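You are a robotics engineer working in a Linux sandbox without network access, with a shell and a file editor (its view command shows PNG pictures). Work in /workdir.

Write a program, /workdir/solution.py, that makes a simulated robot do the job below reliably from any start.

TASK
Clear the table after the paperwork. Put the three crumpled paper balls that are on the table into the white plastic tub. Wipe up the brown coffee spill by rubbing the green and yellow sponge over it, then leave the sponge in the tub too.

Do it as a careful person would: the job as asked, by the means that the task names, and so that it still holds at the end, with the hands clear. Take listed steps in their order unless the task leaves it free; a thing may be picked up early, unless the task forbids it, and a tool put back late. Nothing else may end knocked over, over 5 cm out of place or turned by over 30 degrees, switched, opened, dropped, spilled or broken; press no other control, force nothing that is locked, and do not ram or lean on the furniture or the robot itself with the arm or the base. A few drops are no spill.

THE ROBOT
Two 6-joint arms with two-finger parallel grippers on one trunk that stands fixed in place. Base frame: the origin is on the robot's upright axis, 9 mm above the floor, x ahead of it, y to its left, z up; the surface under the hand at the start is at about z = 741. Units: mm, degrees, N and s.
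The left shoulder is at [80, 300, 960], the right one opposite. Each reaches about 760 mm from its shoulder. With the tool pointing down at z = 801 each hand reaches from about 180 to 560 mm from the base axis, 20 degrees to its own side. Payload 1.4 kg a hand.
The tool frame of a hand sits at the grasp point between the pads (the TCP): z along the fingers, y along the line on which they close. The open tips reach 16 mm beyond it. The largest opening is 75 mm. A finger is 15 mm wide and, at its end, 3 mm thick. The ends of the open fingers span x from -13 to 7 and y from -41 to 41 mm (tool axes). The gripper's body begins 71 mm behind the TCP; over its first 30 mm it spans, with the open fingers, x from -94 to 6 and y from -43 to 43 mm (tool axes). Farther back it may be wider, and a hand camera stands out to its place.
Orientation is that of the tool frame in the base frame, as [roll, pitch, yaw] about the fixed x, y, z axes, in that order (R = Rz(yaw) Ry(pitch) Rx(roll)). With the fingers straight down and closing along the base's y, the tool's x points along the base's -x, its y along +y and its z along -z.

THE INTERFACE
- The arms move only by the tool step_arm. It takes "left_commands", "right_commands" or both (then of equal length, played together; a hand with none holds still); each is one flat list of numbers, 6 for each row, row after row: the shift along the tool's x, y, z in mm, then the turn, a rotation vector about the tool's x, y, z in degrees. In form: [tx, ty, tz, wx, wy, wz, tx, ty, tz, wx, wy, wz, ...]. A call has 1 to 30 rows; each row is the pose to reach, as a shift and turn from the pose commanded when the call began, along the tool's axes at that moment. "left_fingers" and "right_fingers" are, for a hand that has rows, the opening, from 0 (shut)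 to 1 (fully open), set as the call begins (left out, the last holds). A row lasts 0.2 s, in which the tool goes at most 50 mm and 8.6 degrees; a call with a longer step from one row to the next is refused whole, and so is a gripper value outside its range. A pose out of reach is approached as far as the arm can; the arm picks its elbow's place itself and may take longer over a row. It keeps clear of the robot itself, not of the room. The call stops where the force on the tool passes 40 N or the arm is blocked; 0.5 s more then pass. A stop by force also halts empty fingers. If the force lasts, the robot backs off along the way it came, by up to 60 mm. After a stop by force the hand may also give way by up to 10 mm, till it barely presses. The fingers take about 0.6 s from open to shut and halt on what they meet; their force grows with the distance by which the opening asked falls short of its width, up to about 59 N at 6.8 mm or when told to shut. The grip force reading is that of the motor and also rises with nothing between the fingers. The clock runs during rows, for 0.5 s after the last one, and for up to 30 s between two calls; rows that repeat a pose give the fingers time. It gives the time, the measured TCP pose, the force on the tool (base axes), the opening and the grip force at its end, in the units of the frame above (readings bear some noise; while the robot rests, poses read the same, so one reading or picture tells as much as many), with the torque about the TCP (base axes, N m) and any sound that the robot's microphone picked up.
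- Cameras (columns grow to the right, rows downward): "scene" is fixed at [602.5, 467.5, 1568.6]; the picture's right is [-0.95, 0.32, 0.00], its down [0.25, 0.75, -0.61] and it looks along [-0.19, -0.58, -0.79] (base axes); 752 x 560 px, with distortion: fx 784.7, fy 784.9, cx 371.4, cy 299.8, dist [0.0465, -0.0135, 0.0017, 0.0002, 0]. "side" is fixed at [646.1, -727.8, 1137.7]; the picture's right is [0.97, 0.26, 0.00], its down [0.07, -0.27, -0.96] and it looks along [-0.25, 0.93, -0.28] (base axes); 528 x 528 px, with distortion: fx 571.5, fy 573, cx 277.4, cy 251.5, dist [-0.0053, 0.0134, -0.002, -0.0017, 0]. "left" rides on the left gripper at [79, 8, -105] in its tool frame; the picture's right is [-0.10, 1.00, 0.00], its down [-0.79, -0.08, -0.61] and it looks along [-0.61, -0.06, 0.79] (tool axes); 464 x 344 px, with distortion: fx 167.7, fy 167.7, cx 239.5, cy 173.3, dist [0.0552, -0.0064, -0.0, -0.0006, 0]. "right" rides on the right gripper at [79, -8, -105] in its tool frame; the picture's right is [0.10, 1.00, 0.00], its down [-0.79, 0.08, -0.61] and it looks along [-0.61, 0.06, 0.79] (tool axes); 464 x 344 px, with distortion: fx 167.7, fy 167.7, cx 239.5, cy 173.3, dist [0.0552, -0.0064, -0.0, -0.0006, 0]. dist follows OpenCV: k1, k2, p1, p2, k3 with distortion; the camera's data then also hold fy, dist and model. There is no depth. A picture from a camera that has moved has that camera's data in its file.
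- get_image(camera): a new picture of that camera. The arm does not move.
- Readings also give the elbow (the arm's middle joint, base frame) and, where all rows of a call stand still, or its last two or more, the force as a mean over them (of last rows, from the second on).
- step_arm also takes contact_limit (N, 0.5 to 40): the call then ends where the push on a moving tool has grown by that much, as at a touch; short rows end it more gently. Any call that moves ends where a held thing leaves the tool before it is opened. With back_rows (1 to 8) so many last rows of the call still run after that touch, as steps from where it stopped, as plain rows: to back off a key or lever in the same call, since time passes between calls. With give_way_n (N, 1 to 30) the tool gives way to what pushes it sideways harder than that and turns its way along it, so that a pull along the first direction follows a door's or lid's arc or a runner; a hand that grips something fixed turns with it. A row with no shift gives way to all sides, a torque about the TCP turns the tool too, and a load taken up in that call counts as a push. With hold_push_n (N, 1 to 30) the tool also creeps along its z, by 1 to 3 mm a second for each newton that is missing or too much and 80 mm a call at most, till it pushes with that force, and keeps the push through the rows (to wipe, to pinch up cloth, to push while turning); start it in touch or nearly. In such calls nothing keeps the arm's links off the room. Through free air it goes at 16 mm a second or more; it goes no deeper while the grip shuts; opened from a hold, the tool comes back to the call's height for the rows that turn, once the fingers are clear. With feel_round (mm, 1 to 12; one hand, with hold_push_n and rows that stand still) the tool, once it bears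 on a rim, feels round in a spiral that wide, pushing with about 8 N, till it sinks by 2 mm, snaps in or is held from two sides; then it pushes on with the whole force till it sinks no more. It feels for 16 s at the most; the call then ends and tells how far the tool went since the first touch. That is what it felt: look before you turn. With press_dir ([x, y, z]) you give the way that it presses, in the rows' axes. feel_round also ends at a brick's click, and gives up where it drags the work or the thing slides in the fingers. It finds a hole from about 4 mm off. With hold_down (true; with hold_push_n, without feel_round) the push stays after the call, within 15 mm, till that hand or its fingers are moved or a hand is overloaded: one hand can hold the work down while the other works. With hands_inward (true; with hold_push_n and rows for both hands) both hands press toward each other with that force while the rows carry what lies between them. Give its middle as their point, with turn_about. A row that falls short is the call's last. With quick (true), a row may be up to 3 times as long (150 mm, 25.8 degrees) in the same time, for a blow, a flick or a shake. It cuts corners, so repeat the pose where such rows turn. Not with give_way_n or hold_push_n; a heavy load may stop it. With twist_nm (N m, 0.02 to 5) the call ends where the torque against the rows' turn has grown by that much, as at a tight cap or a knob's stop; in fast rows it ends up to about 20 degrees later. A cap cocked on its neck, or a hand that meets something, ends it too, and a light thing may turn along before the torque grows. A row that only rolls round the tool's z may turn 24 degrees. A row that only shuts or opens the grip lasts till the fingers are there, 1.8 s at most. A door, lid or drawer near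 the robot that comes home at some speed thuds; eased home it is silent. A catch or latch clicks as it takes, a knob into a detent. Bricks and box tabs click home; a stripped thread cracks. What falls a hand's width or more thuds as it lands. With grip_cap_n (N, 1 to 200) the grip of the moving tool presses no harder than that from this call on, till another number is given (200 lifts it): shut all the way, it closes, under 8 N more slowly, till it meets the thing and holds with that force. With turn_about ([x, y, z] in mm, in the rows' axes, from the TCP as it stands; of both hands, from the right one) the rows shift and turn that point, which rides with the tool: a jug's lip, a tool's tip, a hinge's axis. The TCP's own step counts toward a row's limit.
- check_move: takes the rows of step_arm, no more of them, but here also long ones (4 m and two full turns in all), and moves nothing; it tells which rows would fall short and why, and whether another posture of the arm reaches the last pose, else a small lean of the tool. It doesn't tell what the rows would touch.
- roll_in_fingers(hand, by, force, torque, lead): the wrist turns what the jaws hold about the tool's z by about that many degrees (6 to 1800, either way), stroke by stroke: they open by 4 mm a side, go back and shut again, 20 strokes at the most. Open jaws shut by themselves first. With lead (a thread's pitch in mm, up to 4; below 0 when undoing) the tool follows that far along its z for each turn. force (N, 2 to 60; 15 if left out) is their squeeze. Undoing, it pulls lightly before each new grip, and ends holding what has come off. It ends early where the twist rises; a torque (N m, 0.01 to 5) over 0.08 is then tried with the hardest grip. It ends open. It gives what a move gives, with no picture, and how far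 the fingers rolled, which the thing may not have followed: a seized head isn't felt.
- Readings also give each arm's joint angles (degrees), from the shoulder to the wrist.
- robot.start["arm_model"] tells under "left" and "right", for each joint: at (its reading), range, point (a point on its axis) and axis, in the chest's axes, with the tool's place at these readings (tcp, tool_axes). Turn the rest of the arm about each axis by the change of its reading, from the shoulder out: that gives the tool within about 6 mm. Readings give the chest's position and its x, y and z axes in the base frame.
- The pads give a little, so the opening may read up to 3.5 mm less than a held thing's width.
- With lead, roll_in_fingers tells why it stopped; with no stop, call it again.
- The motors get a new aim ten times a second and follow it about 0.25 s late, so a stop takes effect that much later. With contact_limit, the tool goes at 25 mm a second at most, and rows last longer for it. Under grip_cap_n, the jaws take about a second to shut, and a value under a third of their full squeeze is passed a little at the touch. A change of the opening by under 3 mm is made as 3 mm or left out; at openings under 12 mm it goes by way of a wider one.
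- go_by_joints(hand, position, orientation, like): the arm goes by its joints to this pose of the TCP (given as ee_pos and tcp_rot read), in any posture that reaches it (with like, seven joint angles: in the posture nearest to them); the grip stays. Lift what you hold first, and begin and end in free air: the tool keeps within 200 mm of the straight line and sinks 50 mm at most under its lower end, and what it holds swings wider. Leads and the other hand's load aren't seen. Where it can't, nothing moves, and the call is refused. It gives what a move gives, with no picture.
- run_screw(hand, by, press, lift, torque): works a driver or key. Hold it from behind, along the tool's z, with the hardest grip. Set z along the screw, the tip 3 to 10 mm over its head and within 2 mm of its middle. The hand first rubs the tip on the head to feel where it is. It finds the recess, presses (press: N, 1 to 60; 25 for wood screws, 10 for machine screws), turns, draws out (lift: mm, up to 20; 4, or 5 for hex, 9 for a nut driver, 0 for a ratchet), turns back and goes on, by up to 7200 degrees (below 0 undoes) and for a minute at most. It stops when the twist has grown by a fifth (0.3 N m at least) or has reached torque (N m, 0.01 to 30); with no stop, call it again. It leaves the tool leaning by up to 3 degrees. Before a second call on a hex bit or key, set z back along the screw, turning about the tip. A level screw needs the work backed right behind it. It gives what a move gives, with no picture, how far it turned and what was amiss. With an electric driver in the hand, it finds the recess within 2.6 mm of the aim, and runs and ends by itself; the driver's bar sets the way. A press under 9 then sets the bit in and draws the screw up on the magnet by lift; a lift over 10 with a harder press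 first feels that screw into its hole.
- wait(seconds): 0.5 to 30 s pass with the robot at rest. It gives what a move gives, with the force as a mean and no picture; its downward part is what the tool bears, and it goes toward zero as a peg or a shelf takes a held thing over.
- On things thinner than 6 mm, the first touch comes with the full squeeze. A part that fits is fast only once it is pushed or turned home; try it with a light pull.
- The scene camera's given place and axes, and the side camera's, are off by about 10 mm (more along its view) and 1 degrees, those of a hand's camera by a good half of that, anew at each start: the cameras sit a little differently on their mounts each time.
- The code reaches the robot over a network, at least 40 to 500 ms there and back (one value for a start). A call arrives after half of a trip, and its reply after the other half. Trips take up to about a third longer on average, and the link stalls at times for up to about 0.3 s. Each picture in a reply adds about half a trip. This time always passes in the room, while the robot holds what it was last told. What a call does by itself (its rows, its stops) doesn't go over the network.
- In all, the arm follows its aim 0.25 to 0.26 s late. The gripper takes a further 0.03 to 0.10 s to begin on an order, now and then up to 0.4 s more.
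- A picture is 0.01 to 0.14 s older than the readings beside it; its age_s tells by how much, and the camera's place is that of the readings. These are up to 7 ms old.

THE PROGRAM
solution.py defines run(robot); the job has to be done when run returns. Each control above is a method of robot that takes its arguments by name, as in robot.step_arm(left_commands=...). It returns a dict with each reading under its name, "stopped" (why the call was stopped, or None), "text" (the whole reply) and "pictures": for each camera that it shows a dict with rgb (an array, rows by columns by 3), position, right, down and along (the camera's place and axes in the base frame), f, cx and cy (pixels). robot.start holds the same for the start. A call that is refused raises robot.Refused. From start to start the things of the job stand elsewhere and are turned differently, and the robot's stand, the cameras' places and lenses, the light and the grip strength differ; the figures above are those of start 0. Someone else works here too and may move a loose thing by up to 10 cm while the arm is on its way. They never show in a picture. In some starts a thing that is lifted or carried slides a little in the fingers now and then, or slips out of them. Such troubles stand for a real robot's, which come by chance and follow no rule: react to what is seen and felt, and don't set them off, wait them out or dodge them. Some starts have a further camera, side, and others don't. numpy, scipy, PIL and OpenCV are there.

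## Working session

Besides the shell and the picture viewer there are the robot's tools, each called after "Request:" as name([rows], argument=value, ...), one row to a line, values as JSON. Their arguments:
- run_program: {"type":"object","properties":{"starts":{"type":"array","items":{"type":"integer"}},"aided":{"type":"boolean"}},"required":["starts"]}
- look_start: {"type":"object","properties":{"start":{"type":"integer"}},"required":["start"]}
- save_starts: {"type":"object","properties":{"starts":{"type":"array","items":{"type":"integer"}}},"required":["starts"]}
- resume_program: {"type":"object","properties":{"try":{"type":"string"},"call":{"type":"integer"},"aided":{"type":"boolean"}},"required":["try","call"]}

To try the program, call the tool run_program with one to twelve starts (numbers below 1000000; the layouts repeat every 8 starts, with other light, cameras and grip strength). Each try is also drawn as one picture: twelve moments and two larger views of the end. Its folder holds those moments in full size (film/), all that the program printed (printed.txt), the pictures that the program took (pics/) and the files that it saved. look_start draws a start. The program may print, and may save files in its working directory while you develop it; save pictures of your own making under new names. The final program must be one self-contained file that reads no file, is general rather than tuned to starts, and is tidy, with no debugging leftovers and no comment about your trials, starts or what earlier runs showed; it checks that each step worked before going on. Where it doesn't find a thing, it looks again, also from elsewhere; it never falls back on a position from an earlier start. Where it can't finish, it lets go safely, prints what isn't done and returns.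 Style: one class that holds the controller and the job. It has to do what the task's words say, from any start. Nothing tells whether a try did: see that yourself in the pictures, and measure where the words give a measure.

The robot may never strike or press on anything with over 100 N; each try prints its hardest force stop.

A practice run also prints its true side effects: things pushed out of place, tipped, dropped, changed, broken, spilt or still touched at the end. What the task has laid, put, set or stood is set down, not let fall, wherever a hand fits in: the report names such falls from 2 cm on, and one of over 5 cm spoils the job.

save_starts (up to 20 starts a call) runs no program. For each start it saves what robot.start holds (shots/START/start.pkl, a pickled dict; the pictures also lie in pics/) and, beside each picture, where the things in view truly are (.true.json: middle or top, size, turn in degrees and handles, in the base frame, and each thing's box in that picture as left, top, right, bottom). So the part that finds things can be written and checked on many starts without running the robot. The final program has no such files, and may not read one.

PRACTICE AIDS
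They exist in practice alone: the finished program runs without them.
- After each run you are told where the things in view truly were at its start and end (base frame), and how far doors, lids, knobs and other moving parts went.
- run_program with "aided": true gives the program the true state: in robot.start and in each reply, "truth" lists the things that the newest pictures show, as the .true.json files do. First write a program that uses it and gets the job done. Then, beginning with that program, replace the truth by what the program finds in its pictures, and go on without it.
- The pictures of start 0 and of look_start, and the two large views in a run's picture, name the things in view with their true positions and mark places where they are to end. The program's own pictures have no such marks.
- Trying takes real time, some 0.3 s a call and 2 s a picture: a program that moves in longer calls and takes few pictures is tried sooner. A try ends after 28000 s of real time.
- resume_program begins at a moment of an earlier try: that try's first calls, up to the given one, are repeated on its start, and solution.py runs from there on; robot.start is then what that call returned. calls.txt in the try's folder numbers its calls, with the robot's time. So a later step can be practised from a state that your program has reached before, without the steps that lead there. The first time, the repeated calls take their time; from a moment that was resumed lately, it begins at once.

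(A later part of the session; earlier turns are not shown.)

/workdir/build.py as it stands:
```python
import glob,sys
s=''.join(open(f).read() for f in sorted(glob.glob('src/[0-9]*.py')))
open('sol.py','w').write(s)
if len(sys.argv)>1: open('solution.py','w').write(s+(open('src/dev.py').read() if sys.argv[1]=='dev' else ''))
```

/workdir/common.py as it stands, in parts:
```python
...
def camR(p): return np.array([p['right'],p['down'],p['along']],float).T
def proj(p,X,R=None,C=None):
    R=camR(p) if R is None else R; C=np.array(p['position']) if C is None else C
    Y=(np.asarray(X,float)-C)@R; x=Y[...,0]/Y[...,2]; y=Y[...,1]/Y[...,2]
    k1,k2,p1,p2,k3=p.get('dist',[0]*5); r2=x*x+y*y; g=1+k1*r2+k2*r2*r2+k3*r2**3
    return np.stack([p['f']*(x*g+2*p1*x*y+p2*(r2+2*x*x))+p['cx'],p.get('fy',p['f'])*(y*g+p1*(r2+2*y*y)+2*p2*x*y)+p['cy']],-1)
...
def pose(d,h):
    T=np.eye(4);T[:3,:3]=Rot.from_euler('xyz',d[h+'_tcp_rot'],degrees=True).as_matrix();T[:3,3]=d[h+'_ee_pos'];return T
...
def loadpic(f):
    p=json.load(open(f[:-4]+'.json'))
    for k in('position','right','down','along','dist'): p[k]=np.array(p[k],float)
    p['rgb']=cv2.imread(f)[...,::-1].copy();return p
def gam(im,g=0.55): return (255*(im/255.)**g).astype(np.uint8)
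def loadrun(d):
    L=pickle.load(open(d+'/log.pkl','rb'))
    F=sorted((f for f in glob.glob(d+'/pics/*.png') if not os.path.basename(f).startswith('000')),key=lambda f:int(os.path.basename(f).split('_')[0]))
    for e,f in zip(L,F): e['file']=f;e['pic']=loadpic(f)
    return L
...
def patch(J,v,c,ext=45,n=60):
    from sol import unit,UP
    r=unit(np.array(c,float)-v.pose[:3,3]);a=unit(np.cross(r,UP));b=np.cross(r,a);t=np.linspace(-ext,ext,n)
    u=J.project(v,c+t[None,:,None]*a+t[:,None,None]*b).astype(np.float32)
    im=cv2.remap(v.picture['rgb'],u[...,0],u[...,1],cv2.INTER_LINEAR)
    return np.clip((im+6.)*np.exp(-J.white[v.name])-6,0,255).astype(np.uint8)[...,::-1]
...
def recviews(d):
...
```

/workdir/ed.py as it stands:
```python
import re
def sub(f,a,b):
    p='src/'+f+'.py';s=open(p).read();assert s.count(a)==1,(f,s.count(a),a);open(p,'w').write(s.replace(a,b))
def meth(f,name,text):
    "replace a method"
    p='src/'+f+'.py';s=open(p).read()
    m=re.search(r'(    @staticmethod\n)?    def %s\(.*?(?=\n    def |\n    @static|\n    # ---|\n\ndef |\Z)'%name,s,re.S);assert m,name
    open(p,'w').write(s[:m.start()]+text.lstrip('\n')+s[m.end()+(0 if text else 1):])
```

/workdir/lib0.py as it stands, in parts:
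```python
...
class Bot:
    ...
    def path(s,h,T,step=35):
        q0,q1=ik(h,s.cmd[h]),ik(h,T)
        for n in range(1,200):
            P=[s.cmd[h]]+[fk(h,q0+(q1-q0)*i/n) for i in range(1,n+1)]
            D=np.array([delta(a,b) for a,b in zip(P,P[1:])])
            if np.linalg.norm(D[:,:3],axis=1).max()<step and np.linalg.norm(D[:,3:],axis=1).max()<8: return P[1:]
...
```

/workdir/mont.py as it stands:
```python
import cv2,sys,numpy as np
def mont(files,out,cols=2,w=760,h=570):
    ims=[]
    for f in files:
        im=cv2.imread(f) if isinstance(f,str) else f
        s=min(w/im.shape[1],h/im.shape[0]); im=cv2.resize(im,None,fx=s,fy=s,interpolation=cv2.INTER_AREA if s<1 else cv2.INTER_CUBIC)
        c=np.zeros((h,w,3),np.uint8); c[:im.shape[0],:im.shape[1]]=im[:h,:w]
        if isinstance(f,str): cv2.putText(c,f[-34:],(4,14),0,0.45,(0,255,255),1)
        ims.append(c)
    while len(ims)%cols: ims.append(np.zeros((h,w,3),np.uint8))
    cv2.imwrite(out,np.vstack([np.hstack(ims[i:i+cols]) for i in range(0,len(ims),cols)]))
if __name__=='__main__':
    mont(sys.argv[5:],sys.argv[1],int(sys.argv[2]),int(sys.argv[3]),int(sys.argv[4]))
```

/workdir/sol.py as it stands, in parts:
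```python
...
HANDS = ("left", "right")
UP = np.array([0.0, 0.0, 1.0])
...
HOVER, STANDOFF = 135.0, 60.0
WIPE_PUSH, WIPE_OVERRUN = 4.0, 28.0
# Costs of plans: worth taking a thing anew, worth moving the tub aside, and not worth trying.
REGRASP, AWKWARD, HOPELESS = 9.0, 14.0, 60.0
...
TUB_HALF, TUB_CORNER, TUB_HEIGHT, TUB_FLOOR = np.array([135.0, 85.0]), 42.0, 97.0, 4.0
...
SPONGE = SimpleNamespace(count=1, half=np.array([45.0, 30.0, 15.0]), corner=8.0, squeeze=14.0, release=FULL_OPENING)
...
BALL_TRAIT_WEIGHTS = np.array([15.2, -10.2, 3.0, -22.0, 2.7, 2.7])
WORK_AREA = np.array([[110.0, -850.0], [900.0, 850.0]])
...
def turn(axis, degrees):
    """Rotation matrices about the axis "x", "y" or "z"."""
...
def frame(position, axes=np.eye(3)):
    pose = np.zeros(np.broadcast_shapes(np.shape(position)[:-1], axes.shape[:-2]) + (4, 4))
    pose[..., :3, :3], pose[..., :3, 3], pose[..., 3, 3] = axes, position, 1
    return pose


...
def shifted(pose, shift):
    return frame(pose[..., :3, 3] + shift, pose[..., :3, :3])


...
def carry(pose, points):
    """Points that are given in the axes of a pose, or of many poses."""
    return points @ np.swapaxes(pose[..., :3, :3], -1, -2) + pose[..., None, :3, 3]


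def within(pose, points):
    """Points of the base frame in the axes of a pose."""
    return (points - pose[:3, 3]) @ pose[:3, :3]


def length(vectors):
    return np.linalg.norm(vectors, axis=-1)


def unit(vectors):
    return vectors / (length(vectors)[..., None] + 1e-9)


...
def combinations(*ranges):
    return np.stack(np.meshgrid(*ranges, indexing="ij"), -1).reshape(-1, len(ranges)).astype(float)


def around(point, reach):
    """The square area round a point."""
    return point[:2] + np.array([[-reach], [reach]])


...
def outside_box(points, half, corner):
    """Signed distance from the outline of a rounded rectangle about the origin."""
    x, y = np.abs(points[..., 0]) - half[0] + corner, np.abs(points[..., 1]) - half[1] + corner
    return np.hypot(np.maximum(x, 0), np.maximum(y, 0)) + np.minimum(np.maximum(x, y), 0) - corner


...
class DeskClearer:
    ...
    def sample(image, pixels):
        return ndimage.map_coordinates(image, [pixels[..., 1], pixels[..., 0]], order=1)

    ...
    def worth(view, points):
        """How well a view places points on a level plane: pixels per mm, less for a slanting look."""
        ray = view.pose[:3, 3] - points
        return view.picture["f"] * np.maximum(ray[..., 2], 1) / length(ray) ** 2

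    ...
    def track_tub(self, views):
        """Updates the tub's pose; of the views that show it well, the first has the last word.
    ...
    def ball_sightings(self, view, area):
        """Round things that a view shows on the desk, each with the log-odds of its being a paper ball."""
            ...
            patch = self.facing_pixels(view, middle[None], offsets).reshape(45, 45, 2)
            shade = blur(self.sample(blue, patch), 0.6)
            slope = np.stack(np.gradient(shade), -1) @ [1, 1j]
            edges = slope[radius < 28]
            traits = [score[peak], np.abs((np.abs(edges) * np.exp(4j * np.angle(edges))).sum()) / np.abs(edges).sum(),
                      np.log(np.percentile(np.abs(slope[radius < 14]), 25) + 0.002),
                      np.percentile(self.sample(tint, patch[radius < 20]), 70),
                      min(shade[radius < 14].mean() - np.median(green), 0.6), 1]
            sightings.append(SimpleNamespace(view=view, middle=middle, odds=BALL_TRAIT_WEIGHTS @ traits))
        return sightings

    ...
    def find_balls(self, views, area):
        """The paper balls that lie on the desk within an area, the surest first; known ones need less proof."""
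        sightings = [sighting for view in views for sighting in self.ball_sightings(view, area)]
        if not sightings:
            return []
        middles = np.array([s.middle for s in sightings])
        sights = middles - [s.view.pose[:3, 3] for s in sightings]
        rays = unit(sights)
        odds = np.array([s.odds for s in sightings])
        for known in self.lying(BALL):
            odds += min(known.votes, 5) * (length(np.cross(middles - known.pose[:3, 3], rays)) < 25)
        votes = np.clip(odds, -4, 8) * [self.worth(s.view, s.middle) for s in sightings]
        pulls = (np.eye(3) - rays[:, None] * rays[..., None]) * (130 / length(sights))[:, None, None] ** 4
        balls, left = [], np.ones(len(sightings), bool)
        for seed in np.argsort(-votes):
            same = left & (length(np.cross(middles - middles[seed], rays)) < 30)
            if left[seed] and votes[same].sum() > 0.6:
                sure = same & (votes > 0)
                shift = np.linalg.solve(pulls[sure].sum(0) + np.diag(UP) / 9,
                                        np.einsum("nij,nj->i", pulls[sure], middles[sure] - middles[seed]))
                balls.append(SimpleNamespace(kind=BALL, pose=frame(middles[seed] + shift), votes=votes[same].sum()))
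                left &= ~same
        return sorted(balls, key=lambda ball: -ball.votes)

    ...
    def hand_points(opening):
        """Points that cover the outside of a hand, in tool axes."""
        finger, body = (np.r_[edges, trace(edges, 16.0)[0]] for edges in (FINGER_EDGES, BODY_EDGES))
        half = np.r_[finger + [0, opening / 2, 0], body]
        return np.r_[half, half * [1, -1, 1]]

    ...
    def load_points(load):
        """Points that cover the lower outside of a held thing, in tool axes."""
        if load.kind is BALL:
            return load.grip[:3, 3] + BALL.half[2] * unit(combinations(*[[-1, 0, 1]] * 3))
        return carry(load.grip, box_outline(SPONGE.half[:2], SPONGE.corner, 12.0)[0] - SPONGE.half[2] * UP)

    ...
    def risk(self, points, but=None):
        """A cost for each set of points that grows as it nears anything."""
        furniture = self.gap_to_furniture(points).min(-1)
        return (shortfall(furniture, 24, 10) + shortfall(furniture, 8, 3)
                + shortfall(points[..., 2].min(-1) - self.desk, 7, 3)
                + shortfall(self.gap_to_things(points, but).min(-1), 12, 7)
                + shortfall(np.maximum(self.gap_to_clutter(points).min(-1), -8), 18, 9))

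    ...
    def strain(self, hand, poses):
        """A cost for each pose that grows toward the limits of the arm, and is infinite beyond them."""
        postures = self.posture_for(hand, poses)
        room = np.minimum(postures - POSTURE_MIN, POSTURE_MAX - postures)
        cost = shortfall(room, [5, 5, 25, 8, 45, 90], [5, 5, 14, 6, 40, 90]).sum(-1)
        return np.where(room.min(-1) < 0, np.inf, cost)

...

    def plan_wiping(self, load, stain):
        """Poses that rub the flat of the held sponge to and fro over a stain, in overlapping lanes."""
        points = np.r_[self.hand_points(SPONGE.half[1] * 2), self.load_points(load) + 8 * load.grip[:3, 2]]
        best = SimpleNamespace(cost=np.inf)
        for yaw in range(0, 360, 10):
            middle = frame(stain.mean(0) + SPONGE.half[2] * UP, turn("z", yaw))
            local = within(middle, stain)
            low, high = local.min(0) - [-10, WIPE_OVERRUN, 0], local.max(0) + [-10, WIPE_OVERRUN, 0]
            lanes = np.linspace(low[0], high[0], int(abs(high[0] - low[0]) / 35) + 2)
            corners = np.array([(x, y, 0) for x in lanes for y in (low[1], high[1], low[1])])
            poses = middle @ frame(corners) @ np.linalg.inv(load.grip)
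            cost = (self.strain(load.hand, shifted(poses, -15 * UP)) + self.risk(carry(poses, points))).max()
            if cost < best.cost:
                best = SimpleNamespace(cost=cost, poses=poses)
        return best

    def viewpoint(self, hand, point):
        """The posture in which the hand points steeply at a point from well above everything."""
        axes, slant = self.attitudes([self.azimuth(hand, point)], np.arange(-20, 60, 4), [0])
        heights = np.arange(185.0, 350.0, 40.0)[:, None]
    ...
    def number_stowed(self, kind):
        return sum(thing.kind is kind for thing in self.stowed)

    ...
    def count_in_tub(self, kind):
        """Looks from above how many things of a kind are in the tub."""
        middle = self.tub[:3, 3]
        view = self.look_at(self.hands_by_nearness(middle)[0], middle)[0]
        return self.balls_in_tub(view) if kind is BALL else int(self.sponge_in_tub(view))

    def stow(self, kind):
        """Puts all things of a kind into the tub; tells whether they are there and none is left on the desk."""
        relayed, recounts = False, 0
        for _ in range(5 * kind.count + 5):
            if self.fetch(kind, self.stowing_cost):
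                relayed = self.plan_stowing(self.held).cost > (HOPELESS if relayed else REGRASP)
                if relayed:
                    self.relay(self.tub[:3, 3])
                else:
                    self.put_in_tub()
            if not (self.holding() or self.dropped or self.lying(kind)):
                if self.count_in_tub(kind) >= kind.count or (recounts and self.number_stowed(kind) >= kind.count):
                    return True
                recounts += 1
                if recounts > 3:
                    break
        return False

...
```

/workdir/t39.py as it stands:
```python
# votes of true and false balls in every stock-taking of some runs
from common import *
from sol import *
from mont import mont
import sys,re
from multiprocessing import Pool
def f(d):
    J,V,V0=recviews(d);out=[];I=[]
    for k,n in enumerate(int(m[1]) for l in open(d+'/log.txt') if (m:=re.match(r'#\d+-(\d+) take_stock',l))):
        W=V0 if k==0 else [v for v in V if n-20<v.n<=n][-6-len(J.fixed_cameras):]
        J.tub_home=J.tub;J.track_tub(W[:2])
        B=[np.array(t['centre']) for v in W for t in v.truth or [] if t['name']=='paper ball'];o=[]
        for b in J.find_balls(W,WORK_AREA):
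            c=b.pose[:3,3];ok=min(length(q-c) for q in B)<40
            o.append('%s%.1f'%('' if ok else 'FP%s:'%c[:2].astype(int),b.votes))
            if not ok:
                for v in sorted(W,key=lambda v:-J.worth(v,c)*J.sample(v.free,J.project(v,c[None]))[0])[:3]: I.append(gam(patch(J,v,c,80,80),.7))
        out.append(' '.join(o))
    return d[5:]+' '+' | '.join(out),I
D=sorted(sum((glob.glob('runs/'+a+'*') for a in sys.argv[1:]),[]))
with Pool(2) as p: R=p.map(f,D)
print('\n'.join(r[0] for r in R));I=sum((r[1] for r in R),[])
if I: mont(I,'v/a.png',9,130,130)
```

```bash
cd /workdir && python - <<'E'
from ed import *
sub('4find','''            sightings.append(SimpleNamespace(view=view, middle=middle, odds=BALL_TRAIT_WEIGHTS @ traits))
''','''            whole = self.sample(mask, patch[radius < 30]).min() > 0.99
            sightings.append(SimpleNamespace(view=view, middle=middle, odds=BALL_TRAIT_WEIGHTS @ traits, whole=whole))
''')
sub('4find','''        """The paper balls that lie on the desk within an area, the surest first; known ones need less proof."""
''','''        """The paper balls that lie on the desk within an area, the surest first.

        Known ones need less proof, and only a view that shows a thing whole can speak against it.
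        """
''')
sub('4find','''        votes = np.clip(odds, -4, 8) * [''','''        votes = np.clip(odds, [-4 * s.whole for s in sightings], 8) * [''')
sub('1head','''WIPE_PUSH, WIPE_OVERRUN = 4.0, 28.0
''','''WIPE_PUSH = 4.0
# How far the sponge's middle passes a stain, across its strokes and along them: with room, and without.
AMPLE_WIPE, TIGHT_WIPE = np.array([-10.0, 28.0]), np.array([-30.0, -4.0])
''')
meth('5plan','plan_wiping','''
    def plan_wiping(self, load, stain):
        """Poses that rub the flat of the held sponge to and fro over a stain, in overlapping lanes."""
        points = np.r_[self.hand_points(SPONGE.half[1] * 2), self.load_points(load) + 8 * load.grip[:3, 2]]
        best = SimpleNamespace(cost=np.inf)
        for tightness, yaw in combinations([0, 0.4, 0.7, 1], range(0, 360, 10)):
            if best.cost < 4 * tightness:
                break
            local = stain @ turn("z", yaw)
            middle = (local.min(0) + local.max(0)) / 2 + SPONGE.half[2] * UP
            margins = AMPLE_WIPE + tightness * (TIGHT_WIPE - AMPLE_WIPE)
            span, stroke = np.maximum(np.ptp(local[:, :2], axis=0) / 2 + margins, [5, 20])
            corners = combinations(np.linspace(-span, span, int(2 * span / 35) + 2), [-stroke, stroke, -stroke], [0])
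            poses = frame((middle + corners) @ turn("z", -yaw), turn("z", yaw)) @ np.linalg.inv(load.grip)
            costs = self.strain(load.hand, shifted(poses, -15 * UP)) + self.risk(carry(poses, points)) + 4 * tightness
            if costs.max() < best.cost:
                best = SimpleNamespace(cost=costs.max(), poses=poses)
        return best
''')
sub('7job','''                if self.count_in_tub(kind) >= kind.count or (recounts and self.number_stowed(kind) >= kind.count):
''','''                counts = self.count_in_tub(kind), self.number_stowed(kind)
                if (max(counts) if recounts else min(counts)) >= kind.count:
''')
E
python build.py; cat > t45.py <<'E'
# per-view odds of true balls (whole / cut) and refind-like votes of true and false balls
from common import *
from sol import *
import sys,re
from multiprocessing import Pool
def f(d):
    J,V,V0=recviews(d);J.tub_home=J.tub;R=[];P=[]
    for i,v in enumerate(V):
        B=[np.array(t['centre']) for t in v.truth or [] if t['name']=='paper ball']
        B=[b for b in B if abs(b[2]-J.desk-22)<12 and outside_box(within(J.tub,b),TUB_HALF,TUB_CORNER)>10]
        if v.name not in HANDS and v.n>10 and i%3: continue
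        for b in B:
            if J.worth(v,b)<.2: continue
            S=[s for s in J.ball_sightings(v,around(b,50)) if length(np.cross(s.middle-b,unit(s.middle-v.pose[:3,3])))<30]
            R+=[(d[5:],v.n,v.name,s.whole,s.odds) for s in S]
    return R
D=[d for d in sorted(sum((glob.glob('runs/'+a+'*') for a in sys.argv[1:]),[])) if os.path.exists(d+'/rec.pkl')]
with Pool(2) as p: R=sum(p.map(f,D),[])
for fixed in (1,0):
  for whole in (1,0):
    o=np.array([r[4] for r in R if (r[2] not in HANDS)==fixed and r[3]==whole]);print('fixed',fixed,'whole',whole,len(o),np.percentile(o,[0,1,5,25,50]).round(1))
print([(r[0],r[1],r[2],round(float(r[4]),1)) for r in R if r[3] and r[4]<-1][:40])
E
time python t45.py 010 011 012 014 017 020; python t39.py 010 011 012 014 015 017 020
```

```text
fixed 1 whole 1 311 [-7.8  1.3  1.9  4.   4.9]
fixed 1 whole 0 58 [-11.9 -10.5  -9.3   1.1   3.6]
fixed 0 whole 1 560 [-6.9 -2.7  0.3  3.   4.1]
fixed 0 whole 0 283 [-14.4  -9.2  -4.9   0.9   3.2]
[('010_start10', 65, 'right', -1.7), ('011_start115', 66, 'right', -2.0), ('011_start115', 73, 'right', -2.3), ('011_start124', 61, 'right', -5.9), ('011_start124', 110, 'right', -5.0), ('011_start124', 131, 'right', -2.4), ('011_start124', 139, 'left', -2.1), ('011_start124', 153, 'left', -2.2), ('012_start203', 70, 'right', -2.6), ('012_start204', 62, 'right', -6.9), ('012_start207', 6, 'side', -7.8), ('014_start10', 66, 'right', -2.9), ('014_start34', 116, 'right', -1.5), ('017_start44', 64, 'right', -1.5), ('017_start44', 64, 'right', -5.3), ('017_start44', 68, 'right', -1.7), ('017_start5', 105, 'right', -3.6)]
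010_start10 12.3 9.9 9.8
010_start48 16.6 12.6 9.2
010_start59 21.3 12.0 10.1
010_start7 15.4 14.0 11.5
011_start105 10.6 7.0 2.6 2.5 2.1 1.4
011_start109 13.8 12.2 10.5 | 9.7
011_start110 18.0 14.8 11.5
011_start115 16.8 9.2 8.1
011_start124 16.0 10.3 7.5 | 7.2 | 5.4 | 5.7
011_start130 13.8 12.3 10.1
012_start200 20.4 15.6 13.0
012_start201 18.7 17.6 9.9
012_start202 14.8 14.8 13.2 | 
012_start203 18.3 8.4 8.1
012_start204 9.4 8.9 4.5
012_start205 17.8 11.6 11.2
012_start206 20.7 14.8 13.4
012_start207 13.1 12.5 11.0
014_start10 12.8 11.7 10.6
014_start34 12.6 9.7 8.5 | 7.3 4.3
015_start13 12.6 12.2 8.9 | 8.2 4.7 2.5 |  | 
015_start18 18.4 16.1 13.9 | 10.3 9.0 7.0 |  | 
017_start11 19.7 12.3 9.5
017_start32 17.0 15.5 11.2
017_start44 17.9 12.7 8.4
017_start5 17.9 16.7 11.4 | 9.9 9.4 6.8
017_start50 14.7 12.8 12.8
017_start9 9.3 8.8 3.1
020_start253377 11.4 9.5 3.7
020_start41722 13.5 11.4 9.7
020_start640206 17.8 15.0 10.3 | 2.6 | 4.1 | 5.3
real	0m21.679s
user	0m33.997s
sys	0m1.123s
```

```bash
cd /workdir && cat > t46.py <<'E'
# two-view votes (hand + fixed): false balls anywhere, and true balls near the hand that are missed
from common import *
from sol import *
import sys
from multiprocessing import Pool
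def f(d):
    J,V,V0=recviews(d);J.tub_home=J.tub;o=[];n=0
    for a,b in zip(V,V[1:]):
        if a.name in HANDS and b.name not in HANDS and b.n==a.n+1:
            J.track_tub([a,b]);n+=1
            B=[np.array(t['centre']) for v in (a,b) for t in v.truth or [] if t['name']=='paper ball']
            if any(q[2]>J.desk+80 for q in B): continue
            for x in J.find_balls([a,b],WORK_AREA):
                c=x.pose[:3,3]
                if min([length(q-c) for q in B],default=99)>45: o.append('#%d FP%s:%.1f'%(a.n,c[:2].astype(int),x.votes))
    return n,(d[5:]+' '+' '.join(o) if o else '')
D=[d for d in sorted(sum((glob.glob('runs/'+a+'*') for a in sys.argv[1:]),[])) if os.path.exists(d+'/rec.pkl')]
with Pool(2) as p: R=p.map(f,D)
print(sum(r[0] for r in R),'pairs');print('\n'.join(r[1] for r in R if r[1]))
E
python t46.py 010 011 012 014 017 020 | cut -c1-300; python build.py dev
```

```text
440 pairs
010_start59 #62 FP[ 619 -217]:1.1
```

Request:
run_program(starts=[253377,640206,15001,26409,37812,48214,59617,61028], aided=true)

```text
start 253377: the program ran to its end; ended at 371 s after 178 calls; force stops 0; side effects: none; picture: runs/021_start253377/film.png
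truly, at the start (base frame, mm): paper ball middle [459.0, -466.0, 773.0], turned -58.0 degrees; white tub middle [462.0, -106.0, 803.0], turned 142.0 degrees; paper ball middle [422.0, -396.0, 774.0], turned 139.0 degrees; paper ball middle [689.0, -362.0, 773.0], turned 102.0 degrees; sponge middle [389.0, -259.0, 769.0]; staple magazine middle [379.0, -559.0, 777.0], slid to 0.0 (shut 0.0, open 60.0); stapler arm middle [369.0, -572.0, 793.0], turned to -0.0 degrees (shut 0.0, open 5.0); staple carrier middle [369.0, -572.0, 781.0], turned to -0.0 degrees (shut 0.0, open 10.0); stapler middle [368.0, -573.0, 761.0], turned 141.0 degrees; eraser middle [665.0, -184.0, 759.0], turned 162.0 degrees; marker pen middle [806.0, -264.0, 762.0], turned 157.0 degrees; loose job slip middle [778.0, 103.0, 753.0], its own corners [[784.0, 167.0, 753.0], [716.0, 87.0, 753.0], [772.0, 39.0, 753.0], [840.0, 119.0, 753.0]], 100% lying open
truly, at the end (base frame, mm): paper ball middle [418.0, -111.0, 776.0], turned 10.0 degrees; white tub middle [462.0, -106.0, 803.0], turned 142.0 degrees; paper ball middle [396.0, -50.0, 777.0], turned 153.0 degrees; paper ball middle [462.0, -134.0, 776.0], turned 79.0 degrees; sponge middle [510.0, -128.0, 789.0]; third printed page middle [-62.0, -615.0, 753.0], its own corners [[133.0, -544.0, 753.0], [-35.0, -408.0, 753.0], [-258.0, -686.0, 756.0], [-90.0, -821.0, 754.0]], 100% lying open; second printed page middle [-61.0, -617.0, 753.0], its own corners [[135.0, -548.0, 753.0], [-32.0, -411.0, 753.0], [-258.0, -686.0, 757.0], [-91.0, -823.0, 755.0]], 100% lying open; first printed page middle [-63.0, -618.0, 754.0], its own corners [[133.0, -548.0, 754.0], [-34.0, -411.0, 754.0], [-259.0, -688.0, 757.0], [-92.0, -824.0, 755.0]],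 100% lying open; stapler arm middle [369.0, -572.0, 793.0], turned to -0.0 degrees (shut 0.0, open 5.0); staple carrier middle [369.0, -572.0, 781.0], turned to -0.0 degrees (shut 0.0, open 10.0); cardboard tray middle [177.0, -772.0, 778.0], turned 142.0 degrees; staple magazine middle [379.0, -559.0, 777.0], slid to 0.0 (shut 0.0, open 60.0); stapler middle [368.0, -573.0, 761.0], turned 141.0 degrees
truly, parts that move: staple magazine slides from 0 (shut) to 60 (open) mm: 0 at the start, 0 to 0 on the way, 0 at the end; stapler arm turns from 0 (shut) to 5 (open) degrees: -0 at the start, -0 to -0 on the way, -0 at the end; staple carrier turns from 0 (shut) to 10 (open) degrees: -0 at the start, -0 to -0 on the way, -0 at the end; punch lever turns from 0 (shut) to 17 (open) degrees: -0 at the start, -0 to -0 on the way, -0 at the end; punch pins slides from 0 (shut) to 9 (open) mm: -0 at the start, -0 to -0 on the way, -0 at the end
The desk is cleared.
calls 178 cpu 29

start 640206: the program ran to its end; ended at 444 s after 181 calls; force stops 0; side effects: none; picture: runs/021_start640206/film.png
truly, at the start (base frame, mm): paper ball middle [662.0, -24.0, 774.0], turned 160.0 degrees; white tub middle [433.0, 224.0, 803.0], turned -177.0 degrees; paper ball middle [713.0, 71.0, 774.0], turned -124.0 degrees; paper ball middle [538.0, 78.0, 773.0], turned 145.0 degrees; sponge middle [403.0, 40.0, 770.0]; third printed page middle [379.0, -505.0, 753.0], its own corners [[478.0, -322.0, 753.0], [262.0, -332.0, 753.0], [280.0, -688.0, 757.0], [495.0, -677.0, 755.0]], 100% lying open; second printed page middle [381.0, -506.0, 754.0], its own corners [[482.0, -324.0, 754.0], [267.0, -332.0, 754.0], [280.0, -688.0, 757.0], [496.0, -680.0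, 755.0]], 100% lying open; first printed page middle [380.0, -507.0, 754.0], its own corners [[481.0, -325.0, 754.0], [265.0, -334.0, 754.0], [280.0, -690.0, 758.0], [496.0, -680.0, 756.0]], 100% lying open; eraser middle [637.0, 301.0, 759.0], turned -157.0 degrees; stapler arm middle [673.0, -186.0, 793.0], turned to -0.0 degrees (shut 0.0, open 5.0); staple carrier middle [673.0, -187.0, 781.0], turned to -0.0 degrees (shut 0.0, open 10.0); stapler middle [673.0, -187.0, 761.0], turned -177.0 degrees; staple magazine middle [672.0, -170.0, 777.0], slid to 0.0 (shut 0.0, open 60.0); cardboard tray middle [662.0, -463.0, 778.0], turned -177.0 degrees; loose job slip middle [530.0, 590.0, 754.0], its own corners [[492.0, 642.0, 753.0], [494.0, 537.0, 753.0], [568.0, 538.0, 753.0], [566.0, 643.0, 754.0]], 100% lying open; marker pen middle [795.0, 335.0, 762.0], turned -162.0 degrees
truly, at the end (base frame, mm): paper ball middle [407.0, 260.0, 777.0], turned 121.0 degrees; white tub middle [435.0, 224.0, 803.0], turned -177.0 degrees; paper ball middle [403.0, 184.0, 776.0], turned -13.0 degrees; paper ball middle [350.0, 219.0, 776.0], turned -75.0 degrees; sponge middle [488.0, 235.0, 773.0]; third printed page middle [379.0, -505.0, 753.0], its own corners [[478.0, -322.0, 753.0], [262.0, -332.0, 753.0], [280.0, -688.0, 757.0], [495.0, -677.0, 755.0]], 100% lying open
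truly, parts that move: stapler arm turns from 0 (shut) to 5 (open) degrees: -0 at the start, -0 to -0 on the way, -0 at the end; staple carrier turns from 0 (shut) to 10 (open) degrees: -0 at the start, -0 to -0 on the way, -0 at the end; staple magazine slides from 0 (shut) to 60 (open) mm: 0 at the start, 0 to 0 on the way, 0 at the end; punch lever turns from 0 (shut) to 17 (open) degrees: -0 at the start, -0 to -0 on the way, -0 at the end; punch pins slides from 0 (shut) to 9 (open) mm: -0 at the start, -0 to -0 on the way, -0 at the end
The desk is cleared.
calls 181 cpu 48

start 15001: the program ran to its end; ended at 355 s after 167 calls; force stops 0; side effects: none; picture: runs/021_start15001/film.png
truly, at the start (base frame, mm): paper ball middle [459.0, -466.0, 772.0], turned -58.0 degrees; white tub middle [462.0, -106.0, 801.0], turned 142.0 degrees; paper ball middle [422.0, -396.0, 772.0], turned 139.0 degrees; paper ball middle [689.0, -362.0, 771.0], turned 102.0 degrees; sponge middle [389.0, -259.0, 768.0]; staple magazine middle [379.0, -559.0, 775.0], slid to 0.0 (shut 0.0, open 60.0); stapler arm middle [369.0, -572.0, 791.0], turned to -0.0 degrees (shut 0.0, open 5.0); staple carrier middle [369.0, -572.0, 779.0], turned to -0.0 degrees (shut 0.0, open 10.0); stapler middle [368.0, -573.0, 759.0], turned 141.0 degrees; eraser middle [665.0, -184.0, 757.0], turned 162.0 degrees; marker pen middle [806.0, -264.0, 760.0], turned 157.0 degrees
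truly, at the end (base frame, mm): paper ball middle [404.0, -106.0, 775.0], turned 6.0 degrees; white tub middle [465.0, -107.0, 801.0], turned 143.0 degrees; paper ball middle [396.0, -56.0, 775.0], turned 155.0 degrees; paper ball middle [461.0, -139.0, 774.0], turned 95.0 degrees; sponge middle [509.0, -130.0, 788.0]; third printed page middle [-62.0, -615.0, 752.0], its own corners [[133.0, -544.0, 752.0], [-35.0, -408.0, 752.0], [-258.0, -686.0, 755.0], [-90.0, -821.0, 753.0]], 100% lying open; second printed page middle [-61.0, -617.0, 752.0], its own corners [[135.0, -548.0, 752.0], [-32.0, -411.0, 752.0], [-258.0, -686.0, 755.0], [-91.0, -823.0, 754.0]], 100% lying open; first printed page middle [-63.0, -618.0, 752.0], its own corners [[133.0, -548.0, 752.0], [-34.0, -411.0, 752.0], [-259.0, -688.0, 756.0], [-92.0, -824.0, 754.0]], 100% lying open; stapler arm middle [369.0, -572.0, 791.0], turned to -0.0 degrees (shut 0.0, open 5.0); staple carrier middle [369.0, -572.0, 779.0], turned to -0.0 degrees (shut 0.0, open 10.0); cardboard tray middle [177.0, -772.0, 776.0], turned 142.0 degrees; staple magazine middle [379.0, -559.0, 775.0], slid to 0.0 (shut 0.0, open 60.0); stapler middle [368.0, -573.0, 759.0], turned 141.0 degrees
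truly, parts that move: staple magazine slides from 0 (shut) to 60 (open) mm: 0 at the start, 0 to 0 on the way, 0 at the end; stapler arm turns from 0 (shut) to 5 (open) degrees: -0 at the start, -0 to -0 on the way, -0 at the end; staple carrier turns from 0 (shut) to 10 (open) degrees: -0 at the start, -0 to -0 on the way, -0 at the end; punch lever turns from 0 (shut) to 17 (open) degrees: -0 at the start, -0 to -0 on the way, -0 at the end; punch pins slides from 0 (shut) to 9 (open) mm: -0 at the start, -0 to -0 on the way, -0 at the end
The desk is cleared.
calls 167 cpu 31

start 26409: the program ran to its end; ended at 485 s after 182 calls; force stops 0; side effects: none; picture: runs/021_start26409/film.png
truly, at the start (base frame, mm): paper ball middle [654.0, -5.0, 765.0], turned -13.0 degrees; white tub middle [402.0, 252.0, 794.0], turned -173.0 degrees; paper ball middle [578.0, 18.0, 765.0], turned -176.0 degrees; paper ball middle [743.0, 232.0, 764.0], turned 147.0 degrees; sponge middle [458.0, 92.0, 761.0]; third printed page middle [391.0, -479.0, 745.0], its own corners [[479.0, -290.0, 745.0], [264.0, -313.0, 745.0], [302.0, -667.0, 748.0], [517.0, -644.0, 746.0]], 100% lying open; second printed page middle [393.0, -480.0, 745.0], its own corners [[483.0, -292.0, 745.0], [268.0, -313.0, 745.0], [303.0, -667.0, 748.0], [518.0, -647.0, 747.0]], 100% lying open; first printed page middle [392.0, -481.0, 745.0], its own corners [[482.0, -293.0, 745.0], [267.0, -315.0, 745.0], [303.0, -669.0, 749.0], [518.0, -647.0, 747.0]], 100% lying open; eraser middle [601.0, 340.0, 750.0], turned -153.0 degrees; stapler arm middle [665.0, -143.0, 784.0], turned to -0.0 degrees (shut 0.0, open 5.0); cardboard tray middle [671.0, -420.0, 769.0], turned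 -173.0 degrees; staple carrier middle [665.0, -144.0, 772.0], turned to -0.0 degrees (shut 0.0, open 10.0); stapler middle [665.0, -144.0, 752.0], turned -174.0 degrees; staple magazine middle [664.0, -127.0, 768.0], slid to 0.0 (shut 0.0, open 60.0); loose job slip middle [477.0, 623.0, 745.0], its own corners [[436.0, 672.0, 745.0], [445.0, 568.0, 745.0], [518.0, 574.0, 745.0], [510.0, 678.0, 745.0]], 100% lying open; marker pen middle [757.0, 384.0, 754.0], turned -158.0 degrees
truly, at the end (base frame, mm): paper ball middle [378.0, 292.0, 768.0], turned -48.0 degrees; white tub middle [406.0, 258.0, 795.0], turned -173.0 degrees; paper ball middle [321.0, 253.0, 767.0], turned -152.0 degrees; paper ball middle [381.0, 228.0, 767.0], turned -125.0 degrees; sponge middle [478.0, 265.0, 764.0]
truly, parts that move: stapler arm turns from 0 (shut) to 5 (open) degrees: -0 at the start, -0 to -0 on the way, -0 at the end; staple carrier turns from 0 (shut) to 10 (open) degrees: -0 at the start, -0 to -0 on the way, -0 at the end; staple magazine slides from 0 (shut) to 60 (open) mm: 0 at the start, 0 to 0 on the way, 0 at the end; punch lever turns from 0 (shut) to 17 (open) degrees: -0 at the start, -0 to -0 on the way, -0 at the end; punch pins slides from 0 (shut) to 9 (open) mm: -0 at the start, -0 to -0 on the way, -0 at the end
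The desk is cleared.
calls 182 cpu 47

start 37812: the program ran to its end; ended at 392 s after 174 calls; force stops 0; side effects: none; picture: runs/021_start37812/film.png
truly, at the start (base frame, mm): paper ball middle [549.0, -213.0, 774.0], turned 111.0 degrees; white tub middle [354.0, 159.0, 804.0], turned -174.0 degrees; paper ball middle [481.0, -42.0, 775.0], turned 43.0 degrees; paper ball middle [705.0, 148.0, 774.0], turned 166.0 degrees; sponge middle [270.0, -57.0, 770.0]; eraser middle [553.0, 245.0, 760.0], turned -154.0 degrees; stapler arm middle [612.0, -240.0, 794.0], turned to -0.0 degrees (shut 0.0, open 5.0); staple carrier middle [612.0, -240.0, 782.0], turned to -0.0 degrees (shut 0.0, open 10.0); staple magazine middle [610.0, -224.0, 778.0], slid to 0.0 (shut 0.0, open 60.0); stapler middle [612.0, -241.0, 762.0], turned -175.0 degrees; loose job slip middle [434.0, 529.0, 754.0], its own corners [[393.0, 579.0, 754.0], [400.0, 474.0, 754.0], [474.0, 479.0, 754.0], [467.0, 584.0, 754.0]], 100% lying open; third printed page middle [333.0, -572.0, 754.0], its own corners [[423.0, -384.0, 754.0], [208.0, -404.0, 754.0], [242.0, -759.0, 757.0], [457.0, -739.0, 755.0]], 100% lying open; second printed page middle [335.0, -573.0, 754.0], its own corners [[428.0, -386.0, 754.0], [213.0, -404.0, 754.0], [243.0, -759.0, 758.0], [458.0, -741.0, 756.0]], 100% lying open; first printed page middle [334.0, -574.0, 755.0], its own corners [[426.0, -387.0, 755.0], [211.0, -406.0, 755.0], [243.0, -761.0, 758.0], [458.0, -742.0, 756.0]], 100% lying open; cardboard tray middle [614.0, -517.0, 779.0], turned -174.0 degrees; slip pad middle [535.0, 570.0, 758.0], turned -79.0 degrees
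truly, at the end (base frame, mm): paper ball middle [344.0, 125.0, 777.0], turned -136.0 degrees; white tub middle [357.0, 165.0, 804.0], turned -175.0 degrees; paper ball middle [270.0, 151.0, 777.0], turned 54.0 degrees; paper ball middle [327.0, 173.0, 780.0], turned -168.0 degrees; sponge middle [422.0, 159.0, 773.0]; third printed page middle [333.0, -572.0, 754.0], its own corners [[423.0, -384.0, 754.0], [208.0, -404.0, 754.0], [242.0, -759.0, 757.0], [457.0, -739.0, 755.0]], 100% lying open; first printed page middle [334.0, -574.0, 755.0], its own corners [[426.0, -387.0, 755.0], [211.0, -406.0, 755.0], [243.0, -761.0, 758.0], [458.0, -742.0, 756.0]], 100% lying open; second printed page middle [335.0, -573.0, 754.0], its own corners [[428.0, -386.0, 754.0], [213.0, -404.0, 754.0], [243.0, -759.0, 758.0], [458.0, -741.0, 756.0]], 100% lying open
truly, parts that move: stapler arm turns from 0 (shut) to 5 (open) degrees: -0 at the start, -0 to -0 on the way, -0 at the end; staple carrier turns from 0 (shut) to 10 (open) degrees: -0 at the start, -0 to -0 on the way, -0 at the end; staple magazine slides from 0 (shut) to 60 (open) mm: 0 at the start, 0 to 0 on the way, 0 at the end; punch lever turns from 0 (shut) to 17 (open) degrees: -0 at the start, -0 to -0 on the way, -0 at the end; punch pins slides from 0 (shut) to 9 (open) mm: -0 at the start, -0 to -0 on the way, -0 at the end
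The desk is cleared.
calls 174 cpu 31

start 48214: the program ran to its end; ended at 497 s after 202 calls; force stops 0; side effects: none; picture: runs/021_start48214/film.png
truly, at the start (base frame, mm): paper ball middle [662.0, -24.0, 779.0], turned 160.0 degrees; white tub middle [433.0, 224.0, 808.0], turned -177.0 degrees; paper ball middle [713.0, 71.0, 779.0], turned -124.0 degrees; paper ball middle [538.0, 78.0, 778.0], turned 145.0 degrees; sponge middle [403.0, 40.0, 775.0]; third printed page middle [379.0, -505.0, 758.0], its own corners [[478.0, -322.0, 758.0], [262.0, -332.0, 758.0], [280.0, -688.0, 762.0], [495.0, -677.0, 760.0]], 100% lying open; second printed page middle [381.0, -506.0, 759.0], its own corners [[482.0, -324.0, 759.0], [267.0, -332.0, 759.0], [280.0, -688.0, 762.0], [496.0, -680.0, 760.0]], 100% lying open; first printed page middle [380.0, -507.0, 759.0], its own corners [[481.0, -325.0, 759.0], [265.0, -334.0, 759.0], [280.0, -690.0, 763.0], [496.0, -680.0, 761.0]], 100% lying open; eraser middle [637.0, 301.0, 764.0], turned -157.0 degrees; stapler arm middle [673.0, -186.0, 798.0], turned to -0.0 degrees (shut 0.0, open 5.0); staple carrier middle [673.0, -187.0, 786.0], turned to -0.0 degrees (shut 0.0, open 10.0); stapler middle [673.0, -187.0, 766.0], turned -177.0 degrees; staple magazine middle [672.0, -170.0, 782.0], slid to 0.0 (shut 0.0, open 60.0); cardboard tray middle [662.0, -463.0, 783.0], turned -177.0 degrees; loose job slip middle [530.0, 590.0, 759.0], its own corners [[492.0, 642.0, 758.0], [494.0, 537.0, 758.0], [568.0, 538.0, 758.0], [566.0, 643.0, 759.0]], 100% lying open; marker pen middle [795.0, 335.0, 767.0], turned -162.0 degrees
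truly, at the end (base frame, mm): paper ball middle [407.0, 259.0, 782.0], turned 122.0 degrees; white tub middle [434.0, 223.0, 808.0], turned -177.0 degrees; paper ball middle [404.0, 184.0, 781.0], turned -13.0 degrees; paper ball middle [347.0, 212.0, 781.0], turned -73.0 degrees; sponge middle [503.0, 237.0, 778.0]; third printed page middle [379.0, -505.0, 758.0], its own corners [[478.0, -322.0, 758.0], [262.0, -332.0, 758.0], [280.0, -688.0, 762.0], [495.0, -677.0, 760.0]], 100% lying open; first printed page middle [380.0, -507.0, 759.0], its own corners [[481.0, -325.0, 759.0], [265.0, -334.0, 759.0], [280.0, -690.0, 763.0], [496.0, -680.0, 761.0]], 100% lying open; second printed page middle [381.0, -506.0, 759.0], its own corners [[482.0, -324.0, 759.0], [267.0, -332.0, 759.0], [280.0, -688.0, 762.0], [496.0, -680.0, 760.0]], 100% lying open
truly, parts that move: stapler arm turns from 0 (shut) to 5 (open) degrees: -0 at the start, -0 to -0 on the way, -0 at the end; staple carrier turns from 0 (shut) to 10 (open) degrees: -0 at the start, -0 to -0 on the way, -0 at the end; staple magazine slides from 0 (shut) to 60 (open) mm: 0 at the start, 0 to 0 on the way, 0 at the end; punch lever turns from 0 (shut) to 17 (open) degrees: -0 at the start, -0 to -0 on the way, -0 at the end
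The desk is cleared.
calls 202 cpu 48

start 59617: the program ran to its end; ended at 428 s after 182 calls; force stops 0; side effects: none; picture: runs/021_start59617/film.png
truly, at the start (base frame, mm): paper ball middle [654.0, -5.0, 763.0], turned -13.0 degrees; white tub middle [402.0, 252.0, 792.0], turned -173.0 degrees; paper ball middle [578.0, 18.0, 763.0], turned -176.0 degrees; paper ball middle [743.0, 232.0, 762.0], turned 147.0 degrees; sponge middle [458.0, 92.0, 759.0]; third printed page middle [391.0, -479.0, 742.0], its own corners [[479.0, -290.0, 742.0], [264.0, -313.0, 742.0], [302.0, -667.0, 746.0], [517.0, -644.0, 744.0]], 100% lying open; second printed page middle [393.0, -480.0, 743.0], its own corners [[483.0, -292.0, 743.0], [268.0, -313.0, 743.0], [303.0, -667.0, 746.0], [518.0, -647.0, 744.0]], 100% lying open; first printed page middle [392.0, -481.0, 743.0], its own corners [[482.0, -293.0, 743.0], [267.0, -315.0, 743.0], [303.0, -669.0, 747.0], [518.0, -647.0, 745.0]], 100% lying open; eraser middle [601.0, 340.0, 748.0], turned -153.0 degrees; cardboard tray middle [671.0, -420.0, 767.0], turned -173.0 degrees; stapler arm middle [665.0, -143.0, 782.0], turned to -0.0 degrees (shut 0.0, open 5.0); staple carrier middle [665.0, -144.0, 770.0], turned to -0.0 degrees (shut 0.0, open 10.0); stapler middle [665.0, -144.0, 750.0], turned -174.0 degrees; staple magazine middle [664.0, -127.0, 766.0], slid to 0.0 (shut 0.0, open 60.0); loose job slip middle [477.0, 623.0, 743.0], its own corners [[436.0, 672.0, 742.0], [445.0, 568.0, 742.0], [518.0, 574.0, 742.0], [510.0, 678.0, 743.0]], 100% lying open; marker pen middle [757.0, 384.0, 751.0], turned -158.0 degrees
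truly, at the end (base frame, mm): paper ball middle [378.0, 293.0, 766.0], turned -54.0 degrees; white tub middle [406.0, 260.0, 792.0], turned -173.0 degrees; paper ball middle [320.0, 250.0, 765.0], turned -144.0 degrees; paper ball middle [381.0, 232.0, 765.0], turned -123.0 degrees; sponge middle [474.0, 273.0, 762.0]
truly, parts that move: stapler arm turns from 0 (shut) to 5 (open) degrees: -0 at the start, -0 to -0 on the way, -0 at the end; staple carrier turns from 0 (shut) to 10 (open) degrees: -0 at the start, -0 to -0 on the way, -0 at the end; staple magazine slides from 0 (shut) to 60 (open) mm: 0 at the start, 0 to 0 on the way, 0 at the end; punch lever turns from 0 (shut) to 17 (open) degrees: -0 at the start, -0 to -0 on the way, -0 at the end; punch pins slides from 0 (shut) to 9 (open) mm: -0 at the start, -0 to -0 on the way, -0 at the end
The desk is cleared.
calls 182 cpu 48

start 61028: the program ran to its end; ended at 386 s after 177 calls; force stops 0; side effects: none; picture: runs/021_start61028/film.png
truly, at the start (base frame, mm): paper ball middle [316.0, -602.0, 770.0], turned 66.0 degrees; white tub middle [440.0, -201.0, 800.0], turned 141.0 degrees; paper ball middle [388.0, -433.0, 771.0], turned -2.0 degrees; paper ball middle [680.0, -457.0, 770.0], turned 121.0 degrees; sponge middle [228.0, -294.0, 766.0]; stapler arm middle [341.0, -665.0, 790.0], turned to -0.0 degrees (shut 0.0, open 5.0); staple carrier middle [340.0, -666.0, 778.0], turned to -0.0 degrees (shut 0.0, open 10.0); staple magazine middle [351.0, -653.0, 774.0], slid to 0.0 (shut 0.0, open 60.0); stapler middle [340.0, -666.0, 758.0], turned 140.0 degrees; cardboard tray middle [146.0, -863.0, 775.0], turned 141.0 degrees; second printed page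 middle [-90.0, -705.0, 751.0], its own corners [[107.0, -639.0, 751.0], [-58.0, -499.0, 751.0], [-288.0, -771.0, 754.0], [-123.0, -911.0, 752.0]], 100% lying open; third printed page middle [-91.0, -702.0, 750.0], its own corners [[105.0, -634.0, 750.0], [-61.0, -496.0, 750.0], [-288.0, -771.0, 754.0], [-122.0, -908.0, 752.0]], 100% lying open; first printed page middle [-92.0, -705.0, 751.0], its own corners [[105.0, -638.0, 751.0], [-61.0, -500.0, 751.0], [-289.0, -773.0, 755.0], [-123.0, -911.0, 753.0]], 100% lying open
truly, at the end (base frame, mm): paper ball middle [381.0, -184.0, 773.0], turned 177.0 degrees; white tub middle [447.0, -192.0, 800.0], turned 137.0 degrees; paper ball middle [380.0, -134.0, 773.0], turned -24.0 degrees; paper ball middle [430.0, -192.0, 779.0], turned -117.0 degrees; sponge middle [478.0, -245.0, 769.0]; third printed page middle [-91.0, -702.0, 750.0], its own corners [[105.0, -634.0, 750.0], [-61.0, -496.0, 750.0], [-288.0, -771.0, 754.0], [-122.0, -908.0, 752.0]], 100% lying open; second printed page middle [-90.0, -705.0, 751.0], its own corners [[107.0, -639.0, 751.0], [-58.0, -499.0, 751.0], [-288.0, -771.0, 754.0], [-123.0, -911.0, 752.0]], 100% lying open; first printed page middle [-92.0, -705.0, 751.0], its own corners [[105.0, -638.0, 751.0], [-61.0, -500.0, 751.0], [-289.0, -773.0, 755.0], [-123.0, -911.0, 753.0]], 100% lying open; stapler arm middle [341.0, -665.0, 790.0], turned to -0.0 degrees (shut 0.0, open 5.0)
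truly, parts that move: stapler arm turns from 0 (shut) to 5 (open) degrees: -0 at the start, -0 to -0 on the way, -0 at the end; staple carrier turns from 0 (shut) to 10 (open) degrees: -0 at the start, -0 to -0 on the way, -0 at the end; staple magazine slides from 0 (shut) to 60 (open) mm: 0 at the start, 0 to 0 on the way, 0 at the end; punch lever turns from 0 (shut) to 17 (open) degrees: -0 at the start, -0 to -0 on the way, -0 at the end; punch pins slides from 0 (shut) to 9 (open) mm: -0 at the start, -0 to -0 on the way, -0 at the end
The desk is cleared.
calls 177 cpu 32
```

```bash
cd /workdir && for r in runs/021*; do echo -n "${r#*start} "; ./ev ${r#runs/}; done; cat > t42.py <<'E'
# before/after top views of the spill; works from the pictures' told poses alone
import sys,glob,cv2,numpy as np
from common import *
rows=[]
def top(p,c,ext,n):
    t=np.linspace(-ext,ext,n);G=np.stack(np.broadcast_arrays(c[0]+t[:,None],c[1]+t[None],750.),-1);u=proj(p,G).astype(np.float32)
    Y=(G-p['position'])@camR(p);u[(Y[...,2]<=0)|(np.hypot(Y[...,0],Y[...,1])>2*Y[...,2])]=-9
    return cv2.remap(p['rgb'],u[...,0],u[...,1],cv2.INTER_CUBIC)
for r in sorted(glob.glob('runs/'+sys.argv[1]+'*')):
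    F=[f for f in sorted(glob.glob(r+'/pics/*.png')) if '/000_' not in f];N=[os.path.basename(f)[4:-4] for f in F]
    k=max(i for i in range(len(F)-2) if N[i]==N[i+1] in('left','right') and N[i-1]==N[i] and N[i-2] in('scene','side') and int(F[i].split('/')[-1][:3])-int(F[i-1].split('/')[-1][:3])>12) if 1 else 0
    while k+4<len(F) and N[k+2]==N[k+3]==N[k] and int(F[k+3].split('/')[-1][:3])-int(F[k+2].split('/')[-1][:3])<4: k+=2
    tot=0;w=1e-3
    for f in F[:15]:
        a=top(loadpic(f),(450,-200),350,141);L=np.log(a+6.);m=a.sum(-1)>0;s=np.clip(L[...,0]-L[...,1]-.25,0,.3)*(L[...,1]>L[...,2]);tot=tot+s*m;w=w+m
    s=cv2.GaussianBlur((tot/np.maximum(w,4)).astype(np.float32),(0,0),4);i,j=np.unravel_index(s.argmax(),s.shape);c=(100+5*i,-550+5*j)
    S=[f for f,n in zip(F,N) if n=='scene'];pre=max(F[:15],key=lambda f:(lambda L:(L[...,0]-L[...,1]>.35).sum())(np.log(top(loadpic(f),c,60,30)+6.)))
    t=[gam(top(loadpic(f),c,105,150),.5)[...,::-1].copy() for f in (pre,F[k],F[k+1],S[-1])]
    cv2.putText(t[0],r.split('start')[1],(4,14),0,.5,(0,255,255),1);rows.append(np.vstack(t))
cv2.imwrite('v/a.png',np.hstack(rows))
E
python t42.py 021
```

```text
15001 #113 count_in_tub kind3 -> 3  #138 cof(187, 3)  #150 cof(0, 3)  #165 count_in_tub kind1 -> 1  
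253377 #113 count_in_tub kind3 -> 3  #138 cof(199, 3)  #150 cof(24, 3)  #161 cof(0, 3)  #176 count_in_tub kind1 -> 1  
26409 #114 count_in_tub kind3 -> 3  #143 cof(0, 3)  #150 relay [401 256 842] -> None  #181 count_in_tub kind1 -> 1  
37812 #124 count_in_tub kind3 -> 3  #155 cof(0, 3)  #172 count_in_tub kind1 -> 1  
48214 #113 count_in_tub kind3 -> 2  #132 stock [S(396 38 768|140 t0)][482 -95 753] #135 count_in_tub kind3 -> 2  #163 cof(0, 3)  #170 relay [430 218 850] -> None  #201 count_in_tub kind1 -> 1  
59617 #114 count_in_tub kind3 -> 4  #143 cof(0, 3)  #150 relay [399 260 840] -> None  #181 count_in_tub kind1 -> 1  
61028 #113 count_in_tub kind3 -> 2  #132 stock [S(232 -287 762|120 t0)][ 268 -462 747] #135 count_in_tub kind3 -> 2  #161 cof(0, 3)  #176 count_in_tub kind1 -> 1  
640206 #113 count_in_tub kind3 -> 3  #142 cof(0, 3)  #149 relay [432 218 846] -> None  #180 count_in_tub kind1 -> 1  
```

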